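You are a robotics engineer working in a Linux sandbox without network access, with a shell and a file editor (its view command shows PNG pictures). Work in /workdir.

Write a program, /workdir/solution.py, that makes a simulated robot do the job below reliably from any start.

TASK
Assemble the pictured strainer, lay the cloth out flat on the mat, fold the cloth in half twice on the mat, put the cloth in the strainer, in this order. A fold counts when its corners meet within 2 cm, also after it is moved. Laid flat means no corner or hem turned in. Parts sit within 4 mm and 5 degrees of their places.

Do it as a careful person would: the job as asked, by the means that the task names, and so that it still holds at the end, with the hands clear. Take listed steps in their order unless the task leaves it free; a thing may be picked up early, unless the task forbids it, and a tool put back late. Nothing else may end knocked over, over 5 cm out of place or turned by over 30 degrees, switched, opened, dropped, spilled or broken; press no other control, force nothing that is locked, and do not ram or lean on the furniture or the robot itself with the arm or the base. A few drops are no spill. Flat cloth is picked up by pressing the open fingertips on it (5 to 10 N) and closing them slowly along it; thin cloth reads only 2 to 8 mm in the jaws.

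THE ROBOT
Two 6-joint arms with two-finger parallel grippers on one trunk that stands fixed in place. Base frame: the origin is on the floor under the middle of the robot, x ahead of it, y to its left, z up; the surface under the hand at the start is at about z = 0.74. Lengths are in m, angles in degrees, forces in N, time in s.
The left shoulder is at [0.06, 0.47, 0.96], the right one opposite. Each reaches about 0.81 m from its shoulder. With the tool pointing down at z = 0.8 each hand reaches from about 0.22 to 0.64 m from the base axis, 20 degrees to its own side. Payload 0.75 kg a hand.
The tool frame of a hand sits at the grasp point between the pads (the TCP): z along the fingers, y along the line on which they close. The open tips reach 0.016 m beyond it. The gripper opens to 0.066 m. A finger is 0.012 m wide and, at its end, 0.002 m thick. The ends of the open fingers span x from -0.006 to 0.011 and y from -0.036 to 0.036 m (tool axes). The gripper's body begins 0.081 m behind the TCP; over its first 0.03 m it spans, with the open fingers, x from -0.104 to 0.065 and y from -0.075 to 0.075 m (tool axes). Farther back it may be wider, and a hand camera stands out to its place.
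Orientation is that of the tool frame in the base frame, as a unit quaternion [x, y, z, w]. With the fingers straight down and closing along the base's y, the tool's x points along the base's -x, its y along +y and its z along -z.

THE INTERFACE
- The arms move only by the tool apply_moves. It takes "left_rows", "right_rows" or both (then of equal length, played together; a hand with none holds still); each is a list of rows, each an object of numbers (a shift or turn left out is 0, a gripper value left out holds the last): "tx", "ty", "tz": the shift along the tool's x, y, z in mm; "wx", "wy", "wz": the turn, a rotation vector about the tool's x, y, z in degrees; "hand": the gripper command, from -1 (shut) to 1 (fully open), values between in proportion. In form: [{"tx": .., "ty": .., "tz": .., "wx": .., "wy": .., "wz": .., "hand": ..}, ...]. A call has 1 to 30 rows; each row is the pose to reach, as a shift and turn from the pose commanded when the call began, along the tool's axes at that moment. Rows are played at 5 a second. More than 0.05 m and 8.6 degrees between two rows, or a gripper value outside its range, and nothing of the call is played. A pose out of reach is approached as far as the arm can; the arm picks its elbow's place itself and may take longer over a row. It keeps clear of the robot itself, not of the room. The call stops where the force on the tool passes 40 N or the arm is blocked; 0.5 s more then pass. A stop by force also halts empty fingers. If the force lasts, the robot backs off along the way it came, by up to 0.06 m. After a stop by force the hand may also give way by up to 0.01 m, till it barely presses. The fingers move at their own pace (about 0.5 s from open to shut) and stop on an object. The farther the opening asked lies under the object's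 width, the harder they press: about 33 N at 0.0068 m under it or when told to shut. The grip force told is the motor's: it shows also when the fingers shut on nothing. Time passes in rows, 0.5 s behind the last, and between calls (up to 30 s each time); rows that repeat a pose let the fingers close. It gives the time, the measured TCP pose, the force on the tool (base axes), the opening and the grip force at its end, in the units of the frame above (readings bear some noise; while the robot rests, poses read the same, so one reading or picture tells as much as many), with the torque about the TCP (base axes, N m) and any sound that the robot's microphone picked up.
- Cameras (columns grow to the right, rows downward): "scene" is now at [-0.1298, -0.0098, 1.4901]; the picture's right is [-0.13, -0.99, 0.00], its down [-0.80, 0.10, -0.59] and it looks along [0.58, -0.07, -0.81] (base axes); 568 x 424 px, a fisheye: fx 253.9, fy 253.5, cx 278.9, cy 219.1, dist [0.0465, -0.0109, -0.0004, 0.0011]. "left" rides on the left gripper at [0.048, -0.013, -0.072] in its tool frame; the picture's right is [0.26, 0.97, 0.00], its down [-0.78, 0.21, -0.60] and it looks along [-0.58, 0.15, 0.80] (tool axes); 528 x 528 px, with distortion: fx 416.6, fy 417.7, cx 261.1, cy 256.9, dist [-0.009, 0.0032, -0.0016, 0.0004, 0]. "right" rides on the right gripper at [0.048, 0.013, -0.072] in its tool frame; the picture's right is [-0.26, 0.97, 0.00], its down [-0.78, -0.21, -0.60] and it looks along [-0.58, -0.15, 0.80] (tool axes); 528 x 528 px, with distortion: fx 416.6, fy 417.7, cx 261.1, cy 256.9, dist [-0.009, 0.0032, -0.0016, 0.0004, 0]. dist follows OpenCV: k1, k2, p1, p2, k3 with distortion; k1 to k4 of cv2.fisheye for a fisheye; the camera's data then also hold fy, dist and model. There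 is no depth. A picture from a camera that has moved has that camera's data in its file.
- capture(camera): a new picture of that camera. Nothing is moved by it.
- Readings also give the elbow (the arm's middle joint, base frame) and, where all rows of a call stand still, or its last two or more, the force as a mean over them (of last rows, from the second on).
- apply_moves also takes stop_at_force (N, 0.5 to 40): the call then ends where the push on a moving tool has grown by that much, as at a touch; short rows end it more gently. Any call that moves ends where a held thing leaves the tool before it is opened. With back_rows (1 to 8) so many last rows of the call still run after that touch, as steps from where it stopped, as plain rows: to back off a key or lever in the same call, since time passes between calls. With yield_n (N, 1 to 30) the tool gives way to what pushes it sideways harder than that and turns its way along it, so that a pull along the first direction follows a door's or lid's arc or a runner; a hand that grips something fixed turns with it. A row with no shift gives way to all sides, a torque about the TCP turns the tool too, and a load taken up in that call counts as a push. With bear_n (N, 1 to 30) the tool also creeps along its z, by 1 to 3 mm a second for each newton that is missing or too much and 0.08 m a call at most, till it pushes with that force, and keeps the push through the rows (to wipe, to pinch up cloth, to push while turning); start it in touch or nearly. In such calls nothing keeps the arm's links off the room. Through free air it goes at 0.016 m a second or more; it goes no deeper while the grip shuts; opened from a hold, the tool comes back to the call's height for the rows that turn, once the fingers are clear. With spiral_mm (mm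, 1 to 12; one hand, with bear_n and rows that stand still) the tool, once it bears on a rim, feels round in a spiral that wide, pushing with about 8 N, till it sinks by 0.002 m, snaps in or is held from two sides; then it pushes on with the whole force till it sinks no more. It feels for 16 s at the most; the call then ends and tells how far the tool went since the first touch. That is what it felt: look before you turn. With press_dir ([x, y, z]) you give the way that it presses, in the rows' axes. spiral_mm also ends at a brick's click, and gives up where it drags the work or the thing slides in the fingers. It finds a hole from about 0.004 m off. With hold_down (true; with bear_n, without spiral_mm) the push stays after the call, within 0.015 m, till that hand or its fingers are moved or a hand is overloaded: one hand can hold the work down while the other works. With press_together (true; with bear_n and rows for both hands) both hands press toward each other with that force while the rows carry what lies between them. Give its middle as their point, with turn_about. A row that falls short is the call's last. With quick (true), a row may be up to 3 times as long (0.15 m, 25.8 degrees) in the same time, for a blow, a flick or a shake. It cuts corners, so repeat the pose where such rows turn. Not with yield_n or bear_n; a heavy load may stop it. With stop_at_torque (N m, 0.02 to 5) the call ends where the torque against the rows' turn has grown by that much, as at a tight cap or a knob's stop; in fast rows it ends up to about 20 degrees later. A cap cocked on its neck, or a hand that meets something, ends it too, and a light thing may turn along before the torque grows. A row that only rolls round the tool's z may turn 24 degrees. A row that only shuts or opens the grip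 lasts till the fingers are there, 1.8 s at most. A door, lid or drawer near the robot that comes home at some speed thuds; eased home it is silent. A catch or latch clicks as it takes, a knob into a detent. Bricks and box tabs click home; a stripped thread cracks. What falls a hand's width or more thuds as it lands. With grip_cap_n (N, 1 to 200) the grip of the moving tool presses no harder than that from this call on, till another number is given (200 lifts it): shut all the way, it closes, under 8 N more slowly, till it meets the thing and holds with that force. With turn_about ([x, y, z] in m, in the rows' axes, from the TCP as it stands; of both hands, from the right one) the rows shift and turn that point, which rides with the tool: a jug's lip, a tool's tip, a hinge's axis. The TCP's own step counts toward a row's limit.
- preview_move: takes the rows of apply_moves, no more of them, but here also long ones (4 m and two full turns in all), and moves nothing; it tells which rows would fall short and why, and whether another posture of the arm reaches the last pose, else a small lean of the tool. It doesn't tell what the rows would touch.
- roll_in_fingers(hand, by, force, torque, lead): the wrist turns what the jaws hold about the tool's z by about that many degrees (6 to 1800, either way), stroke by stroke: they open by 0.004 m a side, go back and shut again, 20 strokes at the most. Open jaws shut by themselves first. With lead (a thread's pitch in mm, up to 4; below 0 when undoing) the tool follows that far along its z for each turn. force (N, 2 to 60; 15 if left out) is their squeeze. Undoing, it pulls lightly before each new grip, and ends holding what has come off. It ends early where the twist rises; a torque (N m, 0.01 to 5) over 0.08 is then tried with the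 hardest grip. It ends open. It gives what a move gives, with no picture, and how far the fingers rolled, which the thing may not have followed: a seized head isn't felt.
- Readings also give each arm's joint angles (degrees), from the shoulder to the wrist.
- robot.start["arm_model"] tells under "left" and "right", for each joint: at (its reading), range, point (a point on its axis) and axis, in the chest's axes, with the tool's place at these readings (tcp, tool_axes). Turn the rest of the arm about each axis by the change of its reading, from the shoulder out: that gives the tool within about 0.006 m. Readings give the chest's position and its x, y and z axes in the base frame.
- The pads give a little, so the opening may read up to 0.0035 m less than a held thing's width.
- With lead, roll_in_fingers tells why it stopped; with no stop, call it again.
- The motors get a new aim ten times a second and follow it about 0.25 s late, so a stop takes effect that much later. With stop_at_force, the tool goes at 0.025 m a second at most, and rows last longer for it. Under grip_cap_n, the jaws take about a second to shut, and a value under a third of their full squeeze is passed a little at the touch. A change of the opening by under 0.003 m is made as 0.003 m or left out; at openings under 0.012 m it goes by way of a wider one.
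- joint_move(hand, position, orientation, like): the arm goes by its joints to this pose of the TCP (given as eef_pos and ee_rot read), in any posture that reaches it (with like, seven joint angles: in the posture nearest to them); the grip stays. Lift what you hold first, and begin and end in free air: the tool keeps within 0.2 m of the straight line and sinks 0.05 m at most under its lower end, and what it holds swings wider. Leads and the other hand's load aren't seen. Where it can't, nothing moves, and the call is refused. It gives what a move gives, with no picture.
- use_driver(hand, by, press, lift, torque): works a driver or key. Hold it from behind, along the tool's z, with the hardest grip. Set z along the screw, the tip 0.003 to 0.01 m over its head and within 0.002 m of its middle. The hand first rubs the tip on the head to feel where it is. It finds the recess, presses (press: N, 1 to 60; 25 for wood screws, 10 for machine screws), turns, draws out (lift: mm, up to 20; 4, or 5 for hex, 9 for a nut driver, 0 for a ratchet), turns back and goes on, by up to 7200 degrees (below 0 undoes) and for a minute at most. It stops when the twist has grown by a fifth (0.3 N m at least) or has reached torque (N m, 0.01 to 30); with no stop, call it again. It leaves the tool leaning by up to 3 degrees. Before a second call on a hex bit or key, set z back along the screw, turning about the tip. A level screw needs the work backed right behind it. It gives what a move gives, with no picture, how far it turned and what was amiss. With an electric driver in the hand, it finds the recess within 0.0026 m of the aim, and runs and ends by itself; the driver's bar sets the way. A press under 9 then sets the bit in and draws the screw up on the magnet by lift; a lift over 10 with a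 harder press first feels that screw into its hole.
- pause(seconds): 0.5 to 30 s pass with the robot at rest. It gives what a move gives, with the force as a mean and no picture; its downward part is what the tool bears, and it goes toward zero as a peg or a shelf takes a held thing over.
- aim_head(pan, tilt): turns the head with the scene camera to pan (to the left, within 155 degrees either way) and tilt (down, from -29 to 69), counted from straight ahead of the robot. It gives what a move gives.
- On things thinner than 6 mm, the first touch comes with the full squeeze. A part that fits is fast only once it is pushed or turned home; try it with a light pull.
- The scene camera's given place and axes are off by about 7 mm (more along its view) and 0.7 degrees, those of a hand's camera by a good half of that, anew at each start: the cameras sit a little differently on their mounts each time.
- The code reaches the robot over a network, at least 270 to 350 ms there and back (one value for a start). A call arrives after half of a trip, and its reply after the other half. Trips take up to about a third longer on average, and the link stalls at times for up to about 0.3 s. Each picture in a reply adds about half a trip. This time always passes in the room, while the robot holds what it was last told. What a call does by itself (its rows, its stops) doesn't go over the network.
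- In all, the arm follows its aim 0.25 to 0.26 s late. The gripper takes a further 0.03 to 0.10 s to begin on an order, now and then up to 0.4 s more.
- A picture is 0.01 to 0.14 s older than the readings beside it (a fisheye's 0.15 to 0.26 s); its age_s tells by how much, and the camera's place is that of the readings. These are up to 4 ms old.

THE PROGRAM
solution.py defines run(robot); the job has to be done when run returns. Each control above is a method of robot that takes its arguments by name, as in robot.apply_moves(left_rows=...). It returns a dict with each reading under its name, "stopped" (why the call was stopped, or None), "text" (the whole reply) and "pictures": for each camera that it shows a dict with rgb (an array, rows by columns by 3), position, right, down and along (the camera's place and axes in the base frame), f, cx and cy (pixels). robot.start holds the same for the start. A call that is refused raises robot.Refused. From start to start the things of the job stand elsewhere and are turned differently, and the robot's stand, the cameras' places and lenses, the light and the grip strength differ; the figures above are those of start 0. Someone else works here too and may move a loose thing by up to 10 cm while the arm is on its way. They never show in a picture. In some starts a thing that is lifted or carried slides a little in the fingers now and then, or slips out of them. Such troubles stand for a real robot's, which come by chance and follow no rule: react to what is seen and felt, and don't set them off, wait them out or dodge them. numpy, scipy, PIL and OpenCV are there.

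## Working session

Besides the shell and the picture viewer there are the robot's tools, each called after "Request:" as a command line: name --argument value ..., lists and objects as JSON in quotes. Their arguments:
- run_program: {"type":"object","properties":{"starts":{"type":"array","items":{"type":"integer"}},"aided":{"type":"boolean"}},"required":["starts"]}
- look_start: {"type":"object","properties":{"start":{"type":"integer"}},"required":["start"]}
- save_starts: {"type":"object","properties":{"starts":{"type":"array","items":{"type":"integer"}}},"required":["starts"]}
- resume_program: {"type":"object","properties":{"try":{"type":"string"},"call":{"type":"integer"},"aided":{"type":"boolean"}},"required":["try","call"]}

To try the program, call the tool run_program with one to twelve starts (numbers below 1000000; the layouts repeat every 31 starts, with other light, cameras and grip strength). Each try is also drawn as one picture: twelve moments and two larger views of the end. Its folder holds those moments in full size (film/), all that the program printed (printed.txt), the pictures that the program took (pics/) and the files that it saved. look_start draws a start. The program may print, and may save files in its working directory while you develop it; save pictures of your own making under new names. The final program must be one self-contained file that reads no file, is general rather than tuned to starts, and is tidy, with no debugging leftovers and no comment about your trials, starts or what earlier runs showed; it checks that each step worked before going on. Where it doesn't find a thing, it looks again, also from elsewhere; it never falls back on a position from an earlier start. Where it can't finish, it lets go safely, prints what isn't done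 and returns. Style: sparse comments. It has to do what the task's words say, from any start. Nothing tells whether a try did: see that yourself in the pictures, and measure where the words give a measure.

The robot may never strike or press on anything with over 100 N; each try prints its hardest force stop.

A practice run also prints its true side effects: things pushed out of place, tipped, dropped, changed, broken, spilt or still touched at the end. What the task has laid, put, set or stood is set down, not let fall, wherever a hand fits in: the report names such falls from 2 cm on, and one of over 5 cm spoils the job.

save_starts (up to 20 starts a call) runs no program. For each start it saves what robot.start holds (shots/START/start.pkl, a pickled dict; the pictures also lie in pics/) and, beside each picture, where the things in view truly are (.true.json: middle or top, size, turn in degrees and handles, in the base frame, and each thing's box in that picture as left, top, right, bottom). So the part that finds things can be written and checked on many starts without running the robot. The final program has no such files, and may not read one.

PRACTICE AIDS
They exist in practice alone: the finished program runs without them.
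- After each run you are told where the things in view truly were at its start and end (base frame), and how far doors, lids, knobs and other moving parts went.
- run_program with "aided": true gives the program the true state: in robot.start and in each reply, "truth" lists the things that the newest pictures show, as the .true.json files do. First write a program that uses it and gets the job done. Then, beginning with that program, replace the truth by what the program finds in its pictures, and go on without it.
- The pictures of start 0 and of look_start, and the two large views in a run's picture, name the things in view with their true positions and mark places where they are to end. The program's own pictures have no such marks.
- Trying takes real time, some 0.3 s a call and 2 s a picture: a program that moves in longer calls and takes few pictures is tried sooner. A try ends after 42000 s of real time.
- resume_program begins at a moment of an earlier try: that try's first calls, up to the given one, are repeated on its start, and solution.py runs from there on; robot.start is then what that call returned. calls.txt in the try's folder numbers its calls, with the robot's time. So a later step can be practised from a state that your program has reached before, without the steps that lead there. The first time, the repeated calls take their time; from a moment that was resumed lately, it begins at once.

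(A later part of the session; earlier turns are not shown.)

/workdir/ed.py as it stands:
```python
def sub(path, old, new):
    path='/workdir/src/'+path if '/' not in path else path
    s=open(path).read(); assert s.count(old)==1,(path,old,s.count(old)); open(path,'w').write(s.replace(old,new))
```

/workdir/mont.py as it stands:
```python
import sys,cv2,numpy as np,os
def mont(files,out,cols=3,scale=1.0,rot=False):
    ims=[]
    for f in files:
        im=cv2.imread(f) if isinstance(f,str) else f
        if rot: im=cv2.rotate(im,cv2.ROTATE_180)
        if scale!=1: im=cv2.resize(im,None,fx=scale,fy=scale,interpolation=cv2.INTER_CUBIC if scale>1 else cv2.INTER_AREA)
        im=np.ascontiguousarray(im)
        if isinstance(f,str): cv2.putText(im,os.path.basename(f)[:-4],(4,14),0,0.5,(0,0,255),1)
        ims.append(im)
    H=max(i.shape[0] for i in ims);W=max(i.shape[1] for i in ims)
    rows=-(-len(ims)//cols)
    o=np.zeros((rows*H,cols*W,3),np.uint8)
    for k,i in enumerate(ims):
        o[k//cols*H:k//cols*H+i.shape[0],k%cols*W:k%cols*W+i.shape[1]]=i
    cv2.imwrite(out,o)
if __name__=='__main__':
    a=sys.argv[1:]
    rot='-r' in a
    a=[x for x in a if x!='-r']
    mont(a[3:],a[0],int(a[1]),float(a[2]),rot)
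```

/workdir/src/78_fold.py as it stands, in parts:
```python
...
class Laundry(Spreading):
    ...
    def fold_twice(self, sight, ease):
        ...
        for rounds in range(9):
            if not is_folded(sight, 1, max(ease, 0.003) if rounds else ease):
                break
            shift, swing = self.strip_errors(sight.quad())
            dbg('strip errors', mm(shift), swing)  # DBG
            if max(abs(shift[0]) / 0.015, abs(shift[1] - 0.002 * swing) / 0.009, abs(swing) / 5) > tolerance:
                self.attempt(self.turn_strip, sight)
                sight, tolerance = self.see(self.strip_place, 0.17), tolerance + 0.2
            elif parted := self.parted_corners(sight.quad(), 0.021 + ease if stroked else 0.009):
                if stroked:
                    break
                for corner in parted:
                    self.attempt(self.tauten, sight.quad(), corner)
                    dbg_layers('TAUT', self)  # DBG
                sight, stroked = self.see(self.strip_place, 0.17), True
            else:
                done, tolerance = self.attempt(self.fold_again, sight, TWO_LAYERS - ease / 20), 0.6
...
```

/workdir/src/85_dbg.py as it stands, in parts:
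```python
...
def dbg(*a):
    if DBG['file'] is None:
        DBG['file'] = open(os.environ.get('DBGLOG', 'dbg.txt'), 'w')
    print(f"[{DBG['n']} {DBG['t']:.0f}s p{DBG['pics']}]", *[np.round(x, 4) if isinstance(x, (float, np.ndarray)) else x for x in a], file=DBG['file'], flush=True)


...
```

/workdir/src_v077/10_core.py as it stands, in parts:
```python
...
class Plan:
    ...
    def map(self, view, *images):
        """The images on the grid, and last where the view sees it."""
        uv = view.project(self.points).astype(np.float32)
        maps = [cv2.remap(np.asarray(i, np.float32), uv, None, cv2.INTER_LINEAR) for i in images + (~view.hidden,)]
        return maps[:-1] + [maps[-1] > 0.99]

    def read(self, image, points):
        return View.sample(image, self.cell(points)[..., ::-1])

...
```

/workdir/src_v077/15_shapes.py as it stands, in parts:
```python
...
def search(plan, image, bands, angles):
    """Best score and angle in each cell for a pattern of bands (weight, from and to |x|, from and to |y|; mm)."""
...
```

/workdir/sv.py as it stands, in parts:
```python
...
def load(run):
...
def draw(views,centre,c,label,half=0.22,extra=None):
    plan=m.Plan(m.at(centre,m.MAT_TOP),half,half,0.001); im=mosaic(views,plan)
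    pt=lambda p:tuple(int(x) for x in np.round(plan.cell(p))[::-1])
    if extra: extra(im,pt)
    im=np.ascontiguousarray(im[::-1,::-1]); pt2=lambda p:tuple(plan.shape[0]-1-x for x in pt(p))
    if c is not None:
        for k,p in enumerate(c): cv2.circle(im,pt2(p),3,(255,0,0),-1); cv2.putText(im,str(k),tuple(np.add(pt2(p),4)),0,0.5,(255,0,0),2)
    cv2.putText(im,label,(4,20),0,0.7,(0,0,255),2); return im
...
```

View /workdir/v/a.png

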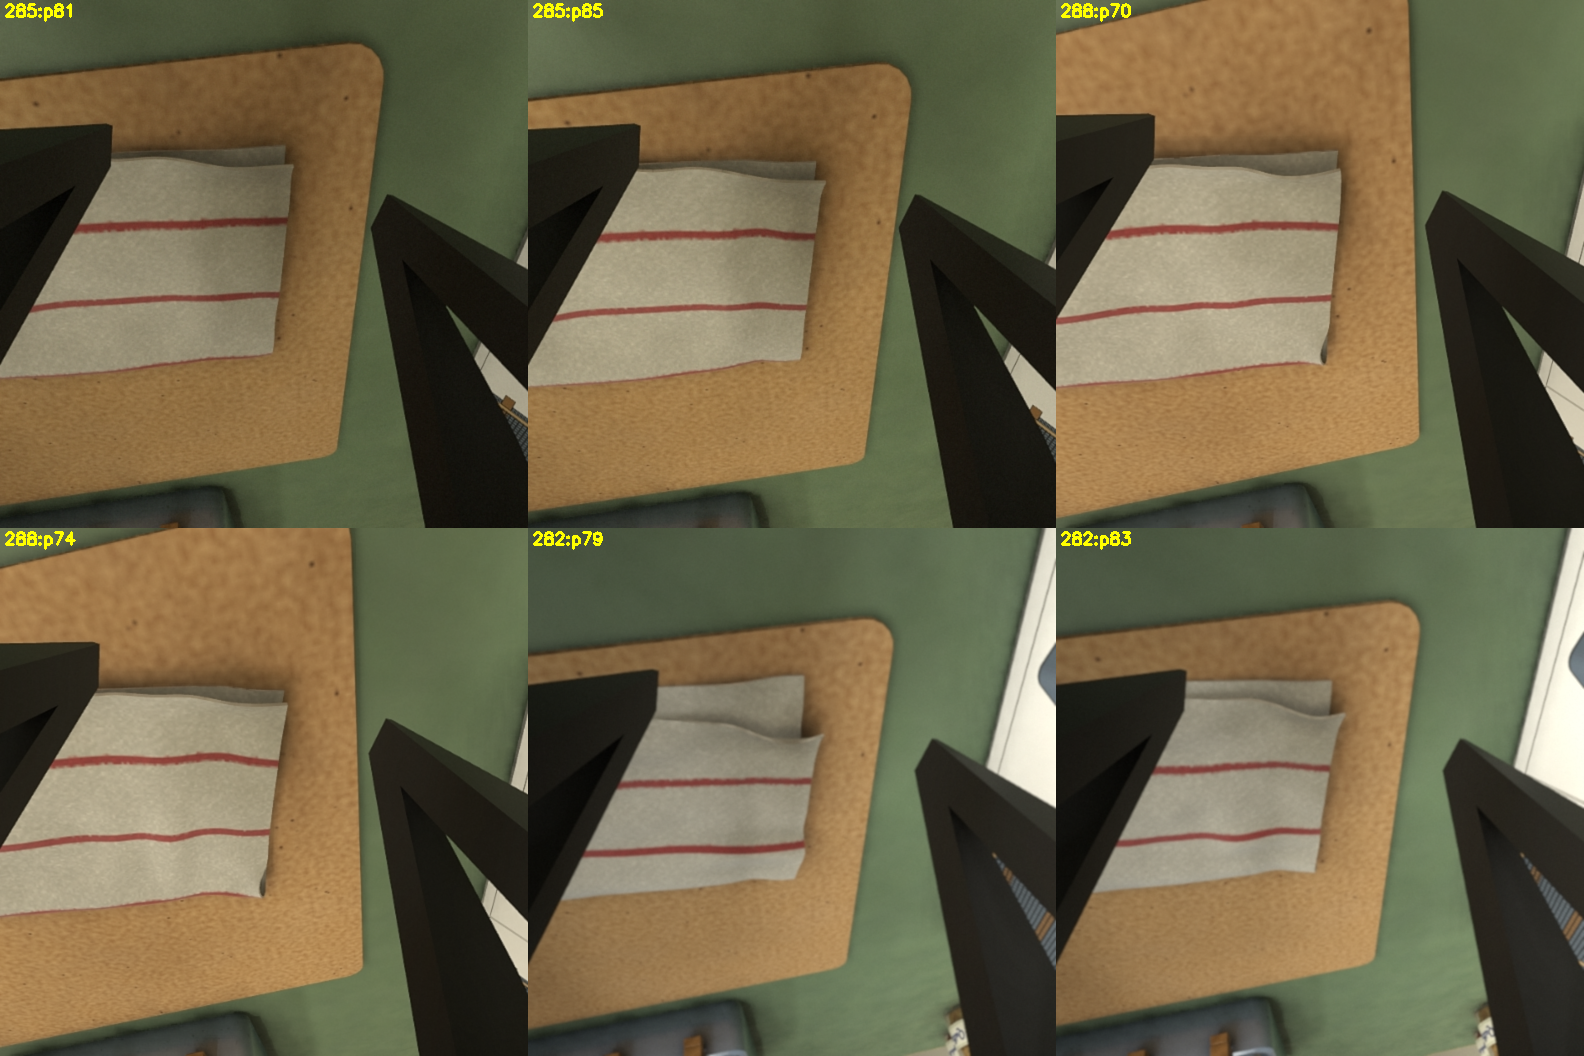

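```bash
cd /workdir && python3 - <<'E'
from ed import sub
sub('78_fold.py',"0.021 + ease if stroked else 0.009","0.027 + ease if stroked else 0.009")
E
cat src/75_spread.py
```

```text
# ---------------------------------------------------------------- laying the cloth flat

AWAY = toward(0)
# Where the fingertips meet, along the hem and inward from a corner, and their opening.
HEM_GRIPS = [(0.014, 0.011, 0.032), (0.014, 0.016, 0.04)]
ONE_LAYER = 0.0033


def corner_pinch(corner, along, grip, straight=False):
    """A pinch across that hem of the corner which runs most nearly along the given way; also the hem's direction."""
    inset, depth, opening = grip
    side = np.sign(np.cross(along, corner.inward)[2]) or 1
    hem = along if straight else spin(-45 * side) @ corner.inward
    inward = spin(90 * side) @ hem
    return Pinch(corner.place + hem * inset + inward * depth, heading(inward), opening, slack=45, creep=0.006), hem


def tip_pinch(corner, top_layer):
    """A pinch across the corner's tip; a narrow one takes only the top layer."""
    depth, opening = (0.02, 0.026) if top_layer else (0.015, 0.042)
    return Pinch(corner.place + corner.inward * depth, heading(corner.inward) + 90, opening, slack=45)


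def second_pinches(sight, held, doubled):
    """Costs and pinches on a corner next to the held one or, unless the cloth lies doubled, on a hem by the farthest."""
    farthest = norm(sight.outline - held).max()
    for corner in sight.corners:
        distance = norm(corner.place - held)
        if doubled:
            if 0.17 < distance < 0.29:
                yield corner.doubt, tip_pinch(corner, True)
        elif distance > max(farthest - 0.015, SIDE):
            for hem in sight.legs(corner):
                length = min(norm(hem - corner.place), 0.11)
                spot = corner.place + unit(hem - corner.place) * max(length - 0.02, 0.02)
                inward = sight.inward(spot, 0.015)
                yield (corner.doubt + abs(corner.angle - 90) / 30 + 3 - 30 * length,
                       Pinch(spot + inward * 0.011, heading(inward), 0.032, slack=30, creep=0.006))
        elif distance > 0.19:
            yield 2 * corner.doubt - 1, corner_pinch(corner, unit(held - corner.place), HEM_GRIPS[0])[0]


def is_square(sight, area, side, stray, blunt=1):
    """Whether the footprint is a square of at least that area and side, from whose sides and corners the outline strays no farther."""
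    if sight.area < area:
        return False
    _, sides, strays = sight.rectangle()
    dbg('square?', sight.area, np.round(sides * 1000), strays, [round(sight.gap(p) * 1000) for p in sight.quad()])  # DBG
    return sides.min() > side and strays < stray and max(map(sight.gap, sight.quad())) < blunt


class Spreading(Handling):
    def __init__(self, rig, mat, sieve):
        super().__init__(rig, mat, sieve)
        # The flat cloth's place: on the mat, and as far as it allows in both arms' reach.
        self.place = self.middle + [-0.012, np.clip(-0.4 * self.middle[1], -0.02, 0.01), 0]
        self.aloft = at([0.45, self.place[1] + 0.015], 1.01)
        # Pinched corners stay curled up. Once the cloth has been turned over, the near ones curl down, as the folds need them.
        self.turnings = 0

    def over_edge(self, end, length, low):
        """A landing that draws the hanging cloth up over the table's near edge, which unrolls its hem."""
        marks = (0.02, length + 0.04), (-0.08, length + 0.025), (-0.08, low), (0.01, low)
        return [at([self.middle[0] - MAT_HALF + x, end[1]], TABLE + z) for x, z in marks] + [end]

    def lay(self, routes, way, style, keep=()):
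        """Follow the routes, which go that way and down to the mat, and let go there."""
        if not self.carry(routes, step=0.018, lean=np.cross(-way, UP) * style.lean):
            return False
        self.release(style, way, keep)
        return True

    def line(self, middle, width):
        return {arm: middle + [0, arm.side * width / 2, 0] for arm in self.rig.arms}

    def through(self, points):
        return self.carry({arm: [p] for arm, p in points.items()})

    def stretch(self, width):
        """Part the hands over the mat till the cloth just holds them back; returns how far apart they are then, or None if it is lost."""
        rig, lags = self.rig, []
        for wanted in np.arange(min(width, 0.39) - 0.012, 0.4, 0.012):
            if not self.through(self.line(self.aloft, wanted)):
                return None
            width = tips(rig.left.tool())[1] - tips(rig.right.tool())[1]
            lags.append(wanted - width)
            if len(lags) > 2 and lags[-1] > min(np.min(lags[1:]), 0.003) + 0.0045:
                break
        dbg('stretched', width, dbg_widths(self)); dbg_cloth('taut', self)  # DBG
        return width - 0.002

    def laying_path(self, width, gathered):
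        length = min(SIDE - gathered, SIDE ** 2 / (width + 0.025))
        end = self.place + [length - SIDE / 2, max(0, self.middle[1] - 0.145 + width / 2 - self.place[1]), 0.008]
        return self.over_edge(end, length, length - 0.035)

    def lay_out(self, width, gathered, style, keep=()):
        """Lay the cloth that hangs between the hands down."""
        if width is None:
            return False
        first, *path = [self.line(p, width) for p in self.laying_path(width, gathered)]
        if not self.through(first):
            return False
        self.rig.rest(0.8)
        dbg_cloth('curtain', self); dbg(dbg_widths(self))  # DBG
        return self.lay({arm: [points[arm] for points in path] for arm in self.rig.arms}, AWAY, style, keep)

    # ------------------------------------------------------------ from a heap

    def take_corner(self, corners, top_layer):
        """Pinch the first corner in reach, with the left hand if it gets there. Returns the arm that holds it."""
        for arm, corner in itertools.product(self.rig.arms, corners):
            pinches = {arm: tip_pinch(corner, top_layer)}
            cost, poses = self.choose(pinches)
            if cost < 8:
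                dbg('CORNER', arm.name, corner.place, corner.doubt, 'off', dbg_off(self, corner.place), cost, top_layer)  # DBG
                return arm if self.pinch(pinches, poses, tries=2, most=ONE_LAYER if top_layer else FULL_OPEN) else None
        raise Failed('no corner of the cloth is in reach')

    def hang(self, arm, point, roll):
        """Lift the held cloth clear of the table and bring it to point, with the wrist at that angle."""
        T = arm.tool(arm.goal)
        here, inward = tips(T), unit(at(point - tips(T), 0))
        swing = arm.bearing(point) + roll - arm.bearing(here) - wrap(heading(-upright(T)[1][:, 0]) - arm.bearing(here))
        self.rig.park(self.rig.other(arm))
        route = [here + inward * 0.03 + UP * 0.11, at(here + inward * 0.11, 1.09), point]
        return self.carry({arm: route}, {arm: np.array([0, 0.6, 1]) * swing})

    def trail(self):
        """The left hand hangs the cloth over the mat and draws it down along it. Returns the sight of it."""
        rig, start = self.rig, np.array([0.42, min(self.middle[1], -0.01), 1.13])
        if self.hang(rig.left, start, -30):
            rig.rest(1)
            if self.carry({rig.left: [start + [0, 0.02, -0.04], at(start + [0, 0.36, 0], MAT_TOP + 0.02)]}, step=0.02):
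                return self.look(start + [-0.02, 0.1, 0], 0.17)

    def take_second(self, sight, doubled):
        """The right hand pinches the likeliest of the second pinches that it reaches."""
        rig = self.rig
        dbg_cloth('kite', self); dbg('area', sight.area)  # DBG
        for cost, pinch in sorted(second_pinches(sight, self.held_at()[rig.left], doubled), key=lambda option: option[0]):
            dbg('tip', cost, pinch.spot[:2], 'off', dbg_off(self, pinch.spot), norm(pinch.spot - self.held_at()[rig.left]))  # DBG
            poses = self.choose({rig.right: pinch})[1]
            if poses:
                return self.pinch({rig.right: pinch}, poses, tries=2 + doubled, most=ONE_LAYER if doubled else FULL_OPEN)
        return False

    def take_up(self):
        """Lift the cloth with both hands and stretch it in front of the robot; returns how far apart they are, or None."""
        points = self.held_at()
        apart = points[self.rig.left] - points[self.rig.right]
        width = min(norm(apart) - 0.01, 0.39)
        routes = {arm: [points[arm] + UP * 0.05, p] for arm, p in self.line(self.aloft, width - 0.012).items()}
        return self.stretch(width) if self.carry(routes, dict.fromkeys(routes, [0, wrap(90 - heading(apart))])) else None

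    def open_out(self, corners, top_layer):
        """Hang the cloth from a corner, take it with the other hand as well, and lay it out.

        While it comes down doubled, the left hand holds on and the right one changes to a corner next to the held one.
        """
        rig, arm = self.rig, self.take_corner(corners, top_layer)
        if arm is rig.right:
            return (self.hang(arm, np.array([0.36, self.middle[1] - 0.06, 1.1]), 0)
                    and self.carry({arm: [at([0.34, 0.13], MAT_TOP + 0.02)]}, step=0.02))
        sight = arm and self.trail()
        for doubled in (False, True, True):
            if not (sight and sight.found and self.take_second(sight, doubled) and self.lay_out(self.take_up(), 0.02, LOW, [rig.left])):
                return False
            sight = self.look(self.place - AWAY * 0.02, 0.17)
            if sight.area > 0.7:
                break
        self.release(LOW)
        return True

    # ------------------------------------------------------------ by two corners

    def pair_job(self, sight, a, b, grip):
        """The cost of lifting the cloth by the corners a (left hand) and b and laying it on the mat, and a function that does so."""
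        rig, along, straight = self.rig, unit(b.place - a.place), sight.off_hem(a, b) < 0.04
        (left, left_hem), (right, right_hem) = corner_pinch(a, along, grip, straight), corner_pinch(b, -along, grip, straight)
        pinches, middle, apart = {rig.left: left, rig.right: right}, (left.spot + right.spot) / 2, left.spot - right.spot
        swing, gathered = wrap(90 - heading(apart)), grip[1] + grip[2] / 2
        width = np.clip(norm(b.place - a.place), 0.262, 0.272) - 2 * grip[0] + 0.003
        inward = unit(sight.points.mean(0) - middle)
        near = (spin(swing) @ inward)[0] > 0
        path = self.laying_path(width, gathered)
        lifts = [middle + inward * 0.01 + UP * 0.04, at(middle + inward * 0.04, 0.87), at(middle * 0.6 + path[0] * 0.4, 0.96),
                 at(middle * 0.3 + path[0] * 0.7, 1.02)]
        shares = np.array([0, 0, 0.5] + [1] * (len(path) + 1))
        slack = max(min(norm(apart), width) - 0.017, 0.15)
        widths = [norm(apart) - 0.004] + [slack] * 3 + [width] * len(path)
        routes = {arm: [p + spin(swing * s) @ unit(apart) * arm.side * w / 2 for p, s, w in zip(lifts + path, shares, widths)] for arm in rig.arms}
        turns = {arm: (swing + wrap(heading(-apart) - heading(hem))) * shares for arm, hem in zip(rig.arms, (left_hem, -right_hem))}
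        cost, poses = self.choose(pinches, routes, turns)

        def job():
            self.turnings = self.turnings + 1 if near and sight.area > 0.6 else 0
            return (self.pinch(pinches, poses) and self.carry(part(routes, 0, 1)) and self.carry(part(routes, 1, 4), part(turns, 1, 4))
                    and self.lay_out(width if straight else self.stretch(slack + 0.01), gathered, PLAIN if near else LOW))

        dbg('hem', cost, [dbg_off(self, c.place) for c in (a, b)], [dbg_ids(self, c.place)[0] for c in (a, b)], straight, 'near' if near else 'far')  # DBG
        return cost + abs(swing) / 60 + 3 * (not near), job

    def lay_by_corners(self, sight, pairs, grip):
        best = np.inf, None
        for doubt, a, b in pairs:
            for left, right in ((a, b), (b, a)):
                if doubt + 1 < best[0] and left.place[1] > right.place[1] - 0.08:
                    cost, job = self.pair_job(sight, left, right, grip)
                    best = min(best, (doubt + cost / 3, job), key=lambda option: option[0])
        if best[1] is None:
            raise Failed('no two corners of the cloth are in reach')
        return best[1]()

    # ------------------------------------------------------------ truing

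    def square_up(self, sight, diagonal):
        """Press the corners of a diagonal down, and stretch it if it is the shorter one."""
        quad = sight.quad()
        lengths = norm(quad[:2] - quad[2:])
        near, far, beside = sight.rectangle()[0][diagonal], quad[diagonal + 2], quad[1 - diagonal]
        short = (lengths[1 - diagonal] - lengths[diagonal]) / 2
        pull, outward = short + 0.007 if short > 0.003 else 0, unit(near - far)
        dbg('diagonal', diagonal, short, pull)  # DBG
        hem = beside + unit(far - beside) * min(norm(far - beside) - 0.004, SIDE) + unit(quad[3 - diagonal] - far) * 0.011
        pulling = Pinch(near + outward * (pull - 0.016), heading(outward), 0, pull, slack=90, press=4)
        holding = Pinch(hem, heading(unit(far - beside) - outward), 0, slack=90, press=5)
        puller, holder = self.rig.arms[::1 - 2 * diagonal]
        with contextlib.suppress(Failed):
            return self.smooth({puller: pulling, holder: holding}, 0.005)
        self.smooth_singly(holding, 0.005)
        return self.smooth({puller: pulling, holder: holding._replace(spot=hem - unit(far - beside) * 0.03)}, 0.005)

    def draw_on_mat(self, sight):
        """Draw the flat cloth to its place by the two corners that lead."""
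        quad = sight.quad()
        middle = quad.mean(0)
        leading = sorted(sorted(quad, key=lambda p: (middle - p) @ (self.place - middle))[:2], key=lambda p: -p[1])
        spots = {arm: p + unit(middle - p) * 0.05 for arm, p in zip(self.rig.arms, leading)}
        swing = -wrap(heading(quad[3] + quad[2] - quad[1] - quad[0]), 90)
        return self.draw(spots, np.linspace(middle, self.place, 4), np.linspace(0, swing, 4))

    def on_mat(self, sight):
        dbg('on mat', square_distance(self.mat, sight.quad()).max() - MAT_HALF)  # DBG
        return square_distance(self.mat, sight.quad()).max() < MAT_HALF + 0.006

    def true_up(self, sight):
        """Bring a cloth that lies nearly flat onto the mat, press its corners down and make it square. Returns the new sight."""
        pressed = False
        for _ in range(5):
            quad = sight.quad()
            lengths = norm(quad[:2] - quad[2:])
            if not self.on_mat(sight) and self.attempt(self.draw_on_mat, sight):
                pass
            elif pressed and np.ptp(lengths) < 0.006:
                break
            else:
                for diagonal in np.argsort(-lengths)[int(pressed):]:
                    self.attempt(self.square_up, sight, diagonal)
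                pressed = True
            sight = self.find(sight.middle)
            dbg_cloth('SQUARED', self)  # DBG
            if not is_square(sight, 0.97, 0.245, 0.022):
                break
        return sight

    def spread(self, sight, loose=None):
        """Lay the cloth flat on the mat, and return the sight of it. A folded cloth is first taken by the corner nearest to loose."""
        pair_tries = fruitless = truings = 0
        self.turnings = 0
        for rounds in range(32):
            dbg_cloth('STATE', self); dbg('area', sight.area)  # DBG
            if (self.turnings or rounds > 15) and is_square(sight, 0.99, 0.25, 0.019):
                sight, ease, truings = self.true_up(sight), min(truings, 3) / 3, truings + 1
                if is_square(sight, 1.02 - 0.025 * ease, 0.262 - 0.006 * ease, 0.012 + 0.002 * ease, 0.0075 + 0.002 * ease) and self.on_mat(sight):
                    return sight
            pairs = [pair for pair in sight.pairs() if pair[0] < (9 if sight.area > 0.7 else 7)][:3]
            if loose is None and pairs and sight.area > 0.33 and abs(sight.middle[1]) < 0.25 and pair_tries < np.interp(sight.area, [0.69, 0.7, 0.95, 1], [2, 8, 8, 16]):
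                done = self.attempt(self.lay_by_corners, sight, pairs, HEM_GRIPS[pair_tries // 2 % 2])
                pair_tries += 1 if done else 2
            else:
                skip = fruitless % max(1, min(3, len(sight.corners)))
                corners = sight.corners[skip:] + sight.corners[:skip] if loose is None else sorted(sight.corners, key=lambda c: norm(c.place - loose))[:1]
                done = self.attempt(self.open_out, corners, loose is not None)
                pair_tries, fruitless, loose, self.turnings = 0, fruitless + 1, None, 0
            sight = self.find(self.place if done else sight.middle)
            fruitless *= sight.area < 0.62
        raise Failed('the cloth could not be laid flat')
```

```bash
cd /workdir && sed -n '/ASSEMBLED/,$p' runs/077_start280/dbg.txt | grep -E "STEP|TROUBLE|STOPPED|flat\?|DONE run (False|None)" | cut -c1-130; python3 sv.py 5 0.75 077_start280:*
```

```text
[193 322s p51] STEP open_out
[284 530s p57] STEP lay_by_corners
[293 563s p57] STOPPED stopped in row 2 (right hand): the held thing left the tool; the commanded pose is now the measured one
[308 595s p59] STEP lay_by_corners
[331 664s p61] STEP lay_by_corners
[338 695s p61] STOPPED stopped in row 4 (right hand): the held thing left the tool; the commanded pose is now the measured one
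[353 726s p63] STEP lay_by_corners
[377 792s p65] STEP lay_by_corners
[396 839s p67] STEP lay_by_corners
[419 899s p69] STEP lay_by_corners
[439 956s p71] STEP lay_by_corners
[464 1028s p73] STEP open_out
[478 1069s p74] DONE run False [29.7, 66.1]
[485 1077s p78] STEP open_out
[543 1211s p81] DONE run False [30.2, 66.1]
[551 1220s p85] STEP lay_by_corners
[558 1255s p85] STOPPED stopped in row 4 (left hand): the held thing left the tool; the commanded pose is now the measured one
[573 1288s p87] STEP lay_by_corners
[592 1349s p89] STEP lay_by_corners
[612 1403s p91] STEP lay_by_corners
[631 1456s p93] STEP square_up
[640 1480s p93] STEP square_up
[640 1480s p93] TROUBLE Failed("the hands do not reach the cloth's corners") ['square_up', 'smooth_singly', 'smooth']
[640 1480s p93] DONE run False [0.0, 0.0]
[647 1492s p97] STEP square_up
[647 1492s p97] TROUBLE Failed("the hands do not reach the cloth's corners") ['square_up', 'smooth_singly', 'smooth']
[647 1492s p97] DONE run False [66.1, 65.8]
[652 1502s p99] STEP square_up
[652 1502s p99] TROUBLE Failed("the hands do not reach the cloth's corners") ['square_up', 'smooth_singly', 'smooth']
[652 1502s p99] DONE run False [66.1, 65.8]
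[659 1515s p103] STEP square_up
[659 1515s p103] TROUBLE Failed("the hands do not reach the cloth's corners") ['square_up', 'smooth_singly', 'smooth']
[659 1515s p103] DONE run False [66.1, 65.8]
[664 1526s p105] STEP square_up
[664 1526s p105] TROUBLE Failed("the hands do not reach the cloth's corners") ['square_up', 'smooth_singly', 'smooth']
[664 1526s p105] DONE run False [66.1, 65.8]
[671 1539s p109] STEP lay_by_corners
[689 1590s p111] STEP lay_by_corners
[709 1643s p113] STEP square_up
[718 1667s p113] STEP square_up
[718 1667s p113] TROUBLE Failed("the hands do not reach the cloth's corners") ['square_up', 'smooth_singly', 'smooth']
[718 1667s p113] DONE run False [0.0, 0.0]
[722 1675s p115] STEP lay_by_corners
[741 1726s p117] STEP lay_by_corners
```

View /workdir/v/a.png

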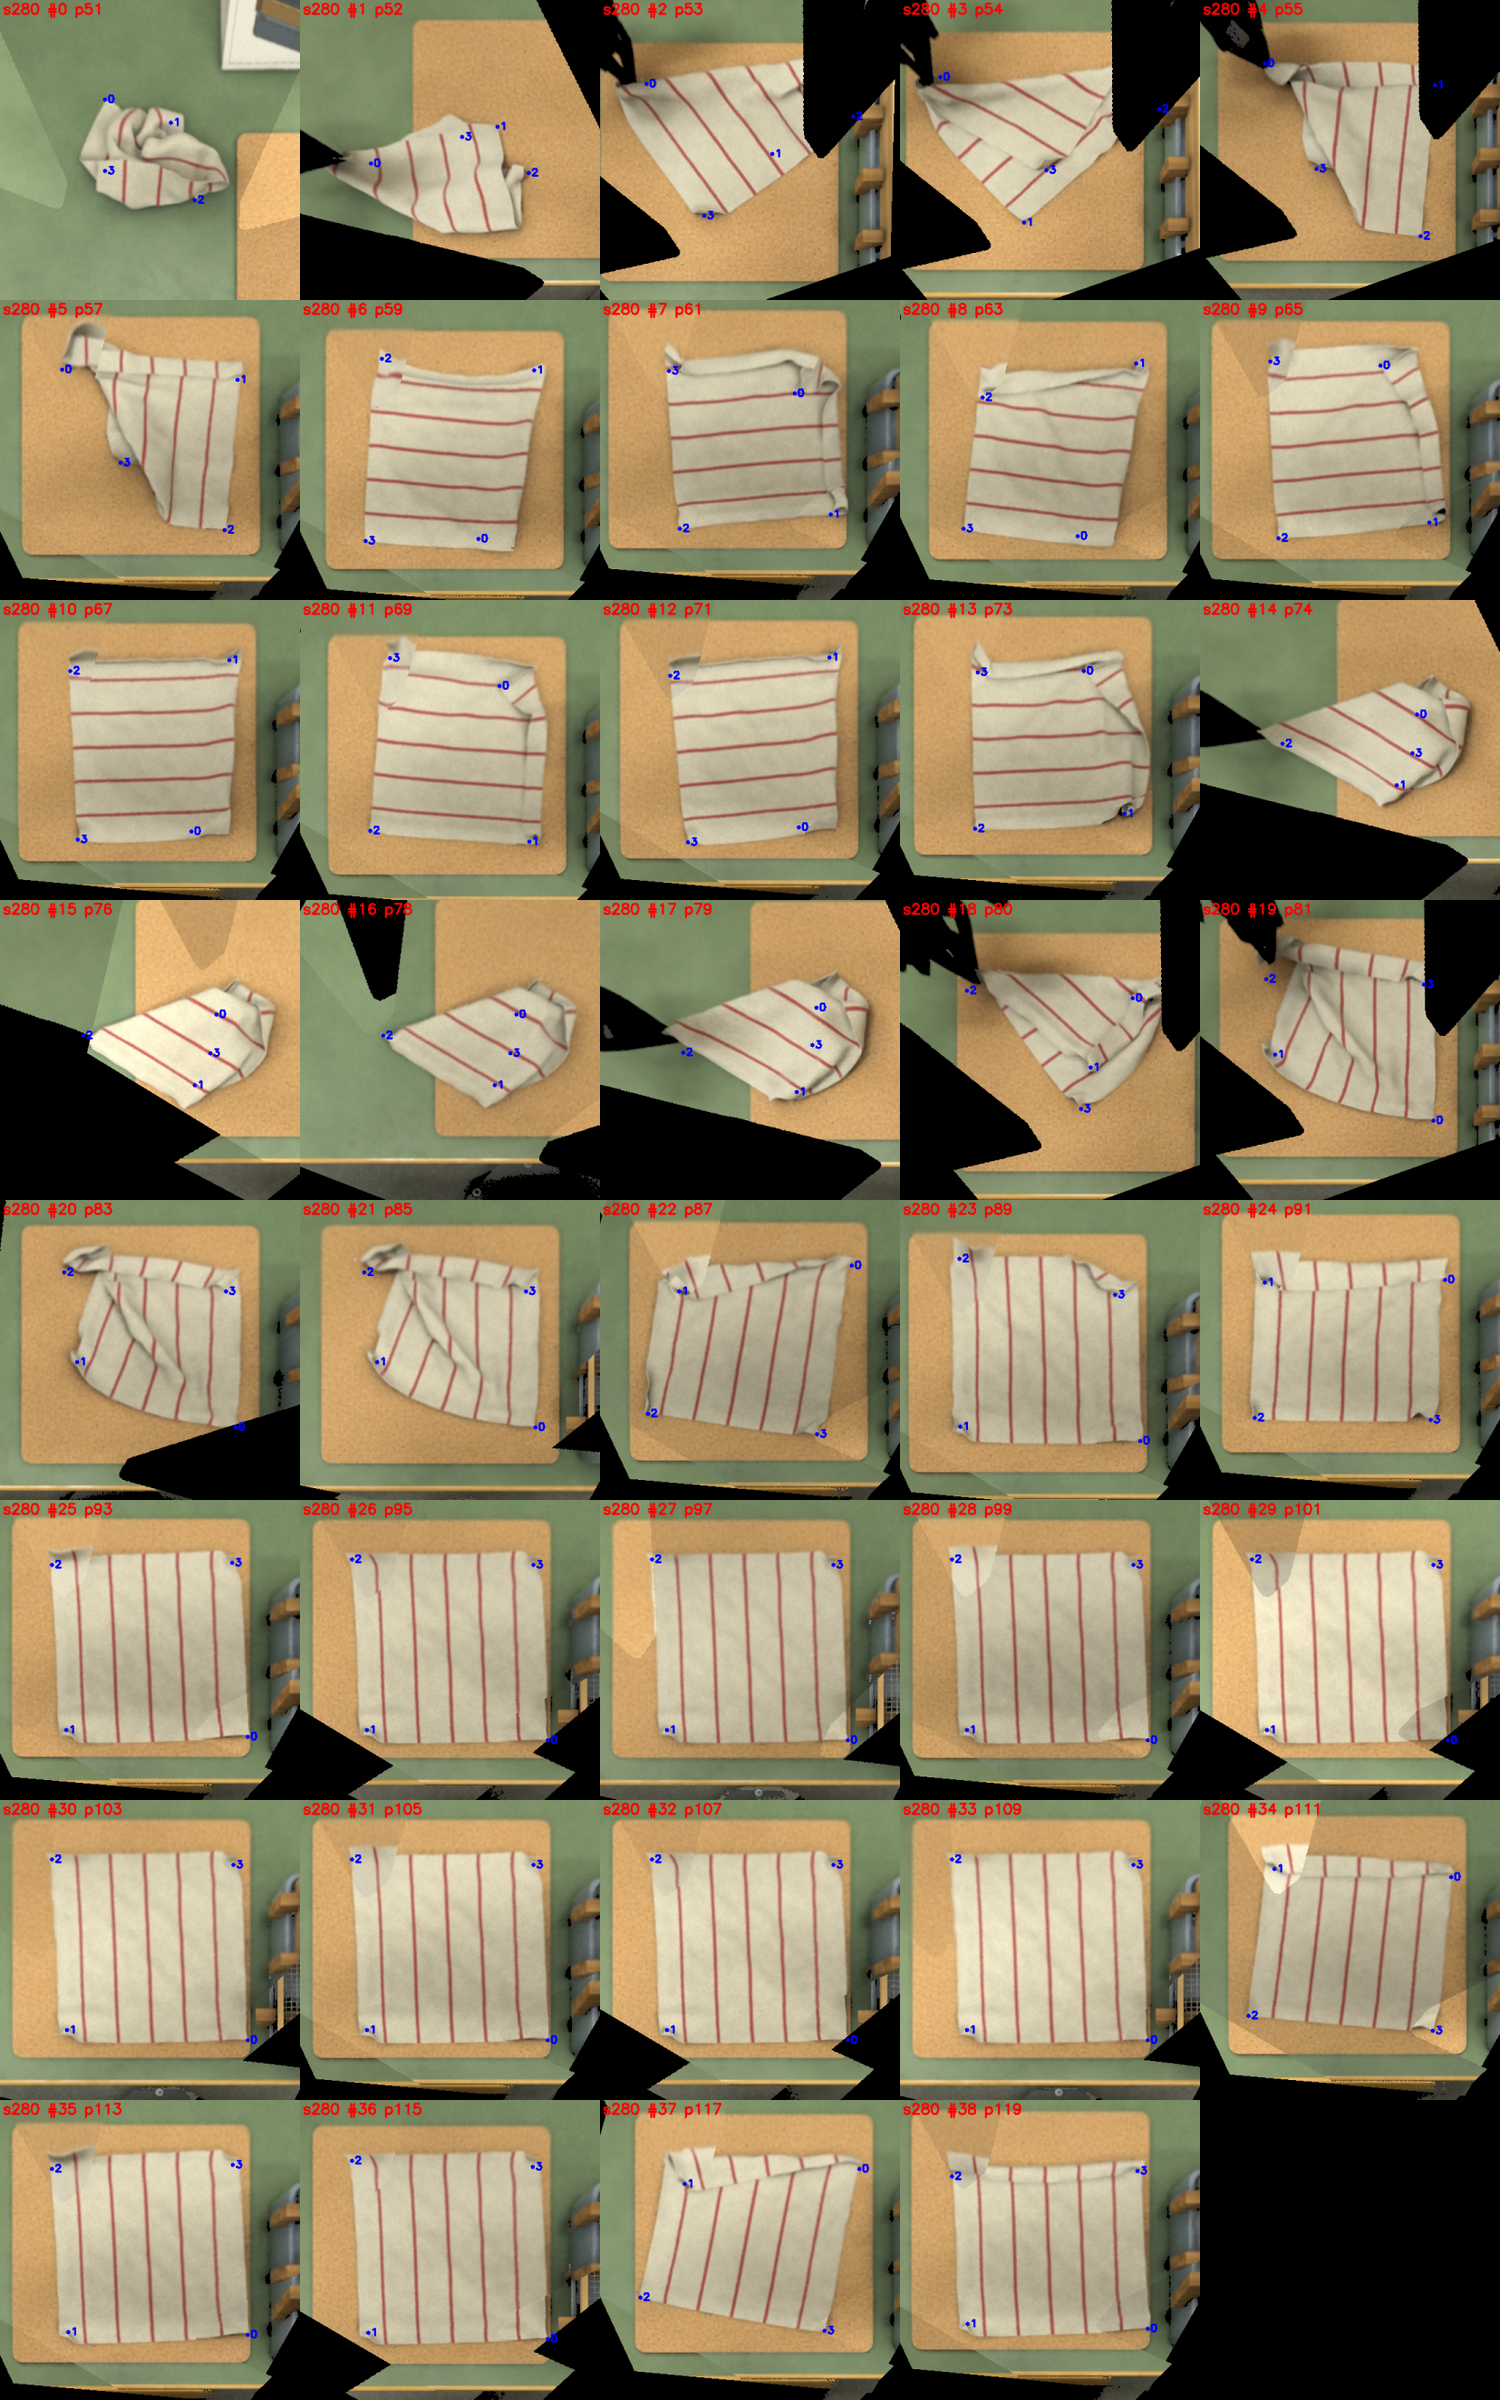

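```bash
cd /workdir && cat > an105.py <<'E'
"""STATE sights of the spread phases: run:from-to (picture numbers)"""
import sys,sv,re,numpy as np
from mont import mont
ims=[]
for spec in sys.argv[3:]:
    run,r=spec.split(':'); a,b=map(int,r.split('-')); mat,get,S=sv.load(run)
    L=open(f'runs/{run}/dbg.txt').read().split('\n')
    for k,l in enumerate(L):
        if '] STATE' in l:
            p=int(re.search(r' p(\d+)\]',l).group(1))
            if a<=p<=b:
                step=next((x.split()[-1][:4] for x in L[k:] if 'STEP' in x),'')
                i,vs,centre,c=[s for s in S if s[0]==p][-1]
                ims.append(sv.draw([get(j) for j in vs],(c.max(0)+c.min(0))/2,c,f'{run[-3:]} p{p} {step}',0.19))
mont(ims,'/workdir/v/a.png',int(sys.argv[1]),float(sys.argv[2]))
E
python3 an105.py 7 0.62 077_start284:0-90 077_start281:83-120 077_start282:0-109 077_start287:85-121
```

```text
Traceback (most recent call last):
  File "/workdir/an105.py", line 13, in <module>
    i,vs,centre,c=[s for s in S if s[0]==p][-1]
                  ~~~~~~~~~~~~~~~~~~~~~~~~~^^^^
IndexError: list index out of range
```

View /workdir/v/a.png

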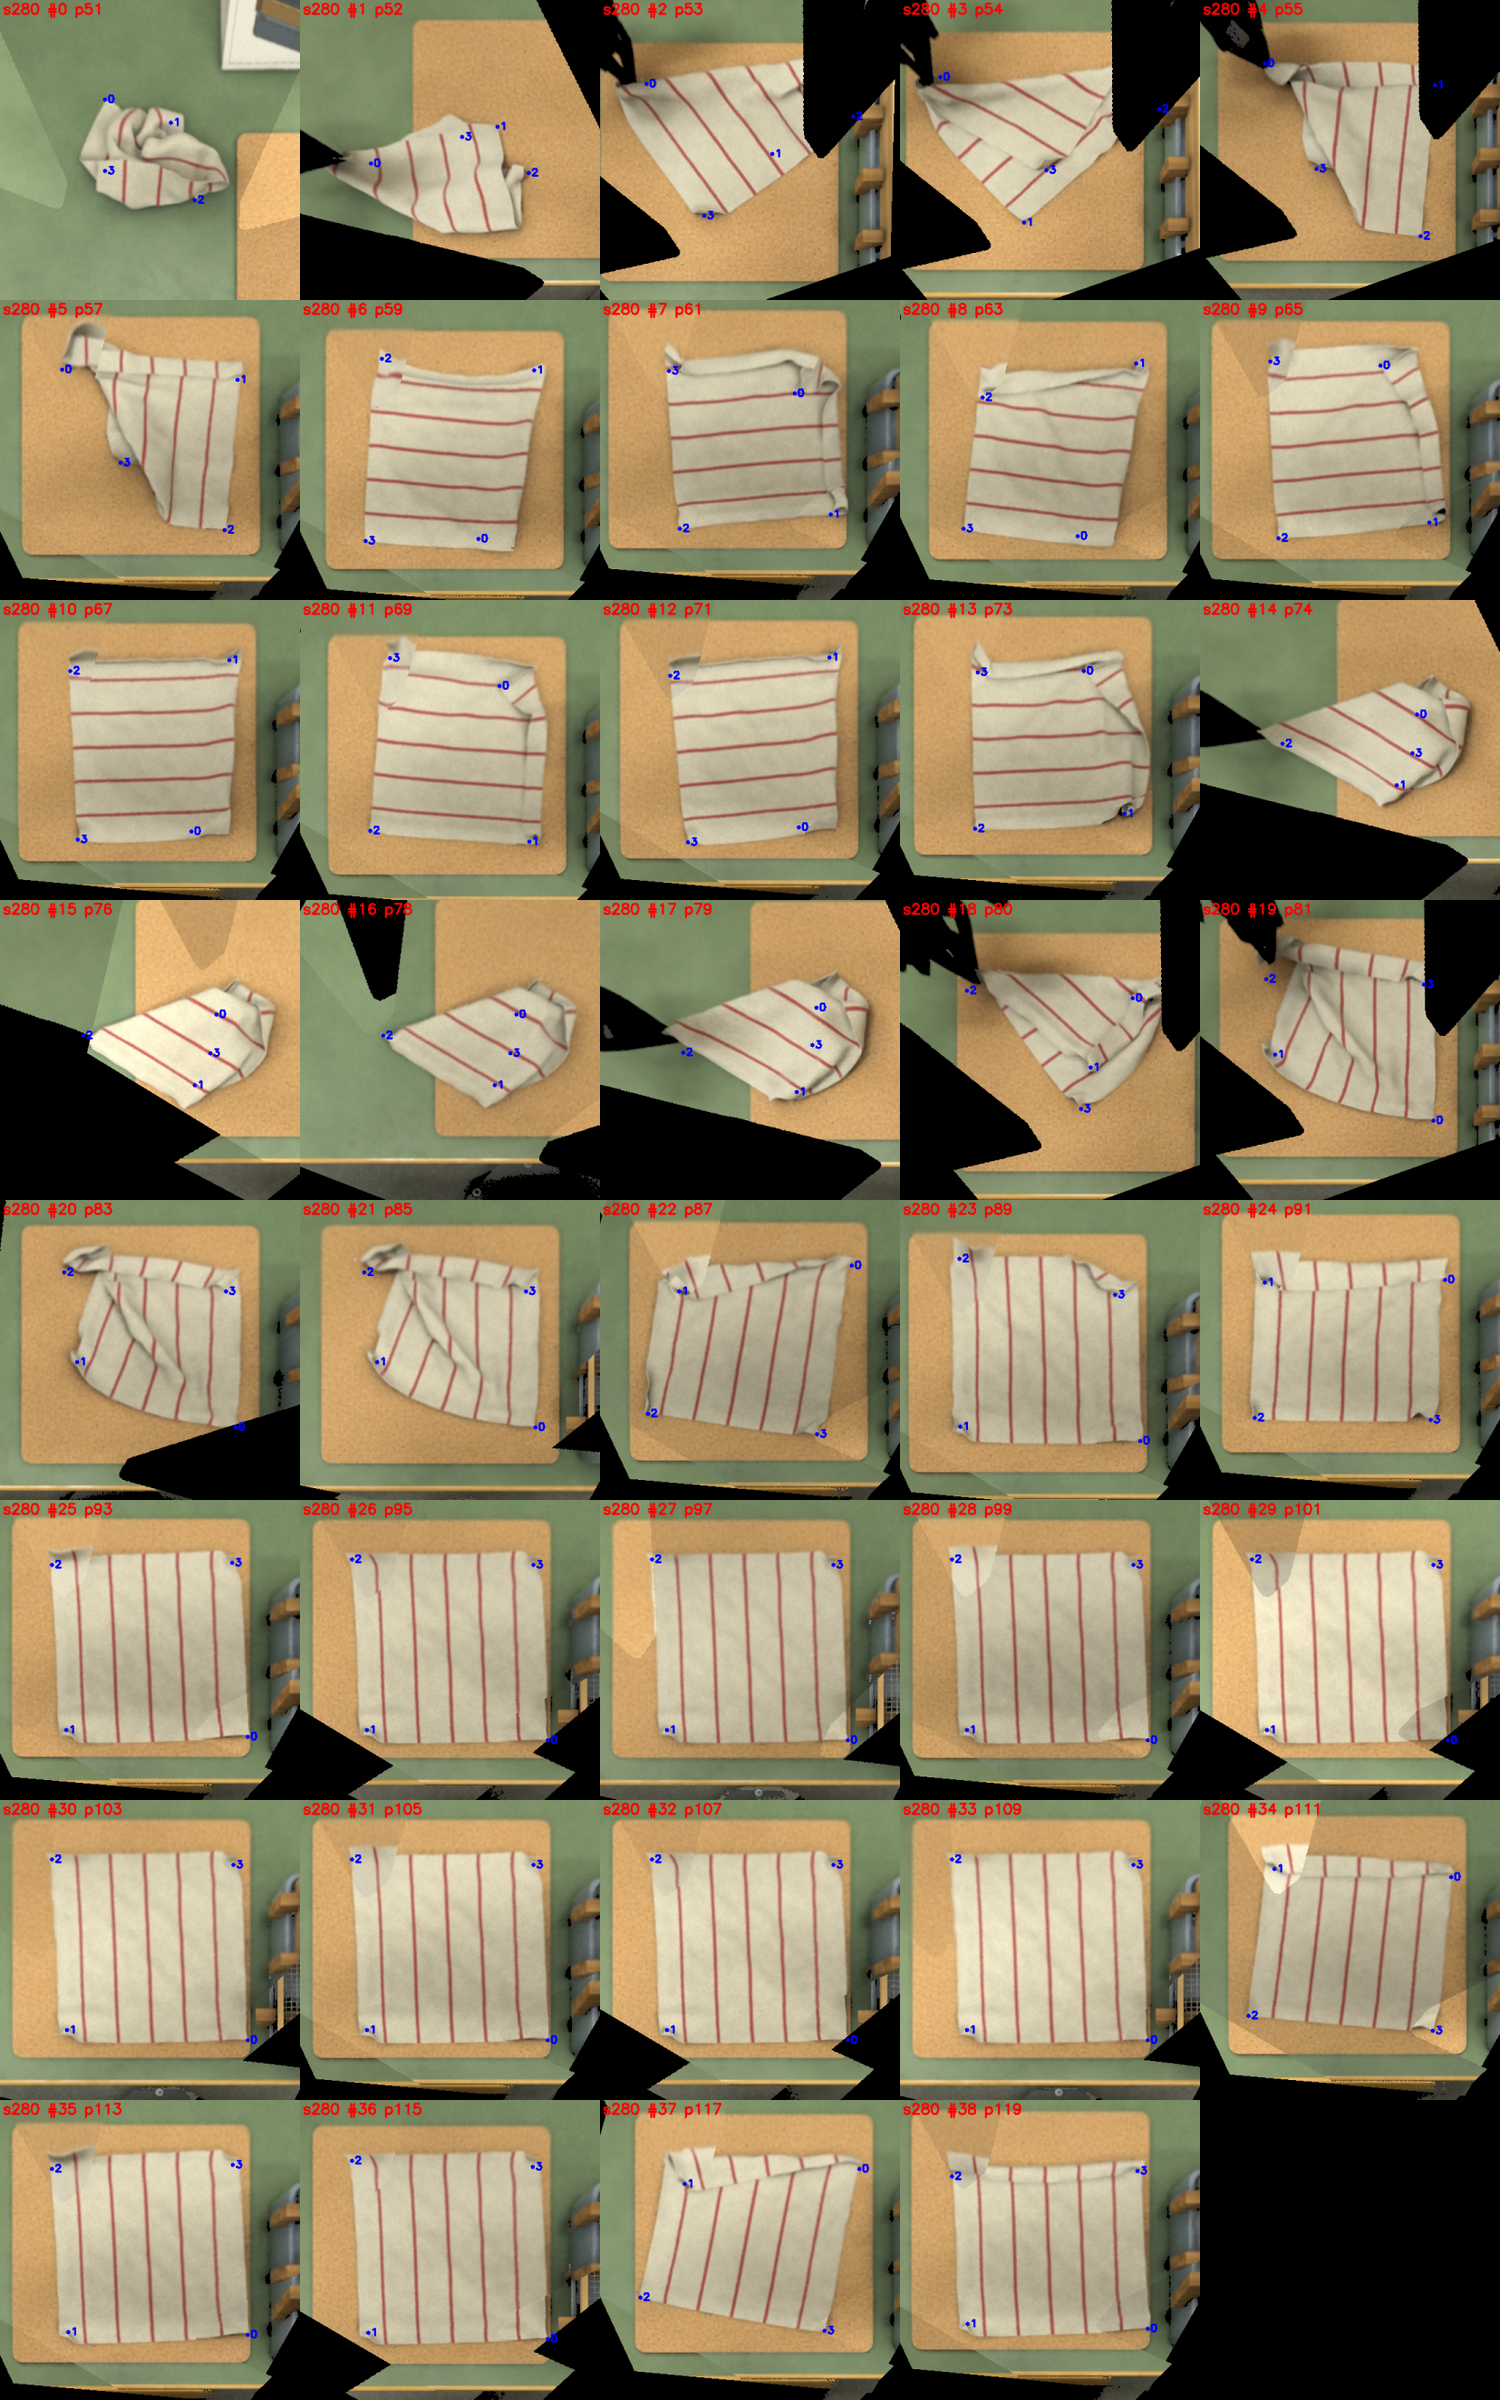

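```bash
cd /workdir && sed -i 's/if s\[0\]==p\]\[-1\]/if s[0]<=p][-1]/' an105.py && python3 an105.py 8 0.52 077_start284:0-90 077_start281:83-120 077_start282:0-109 077_start287:85-121 && echo ok
```

```text
ok
```

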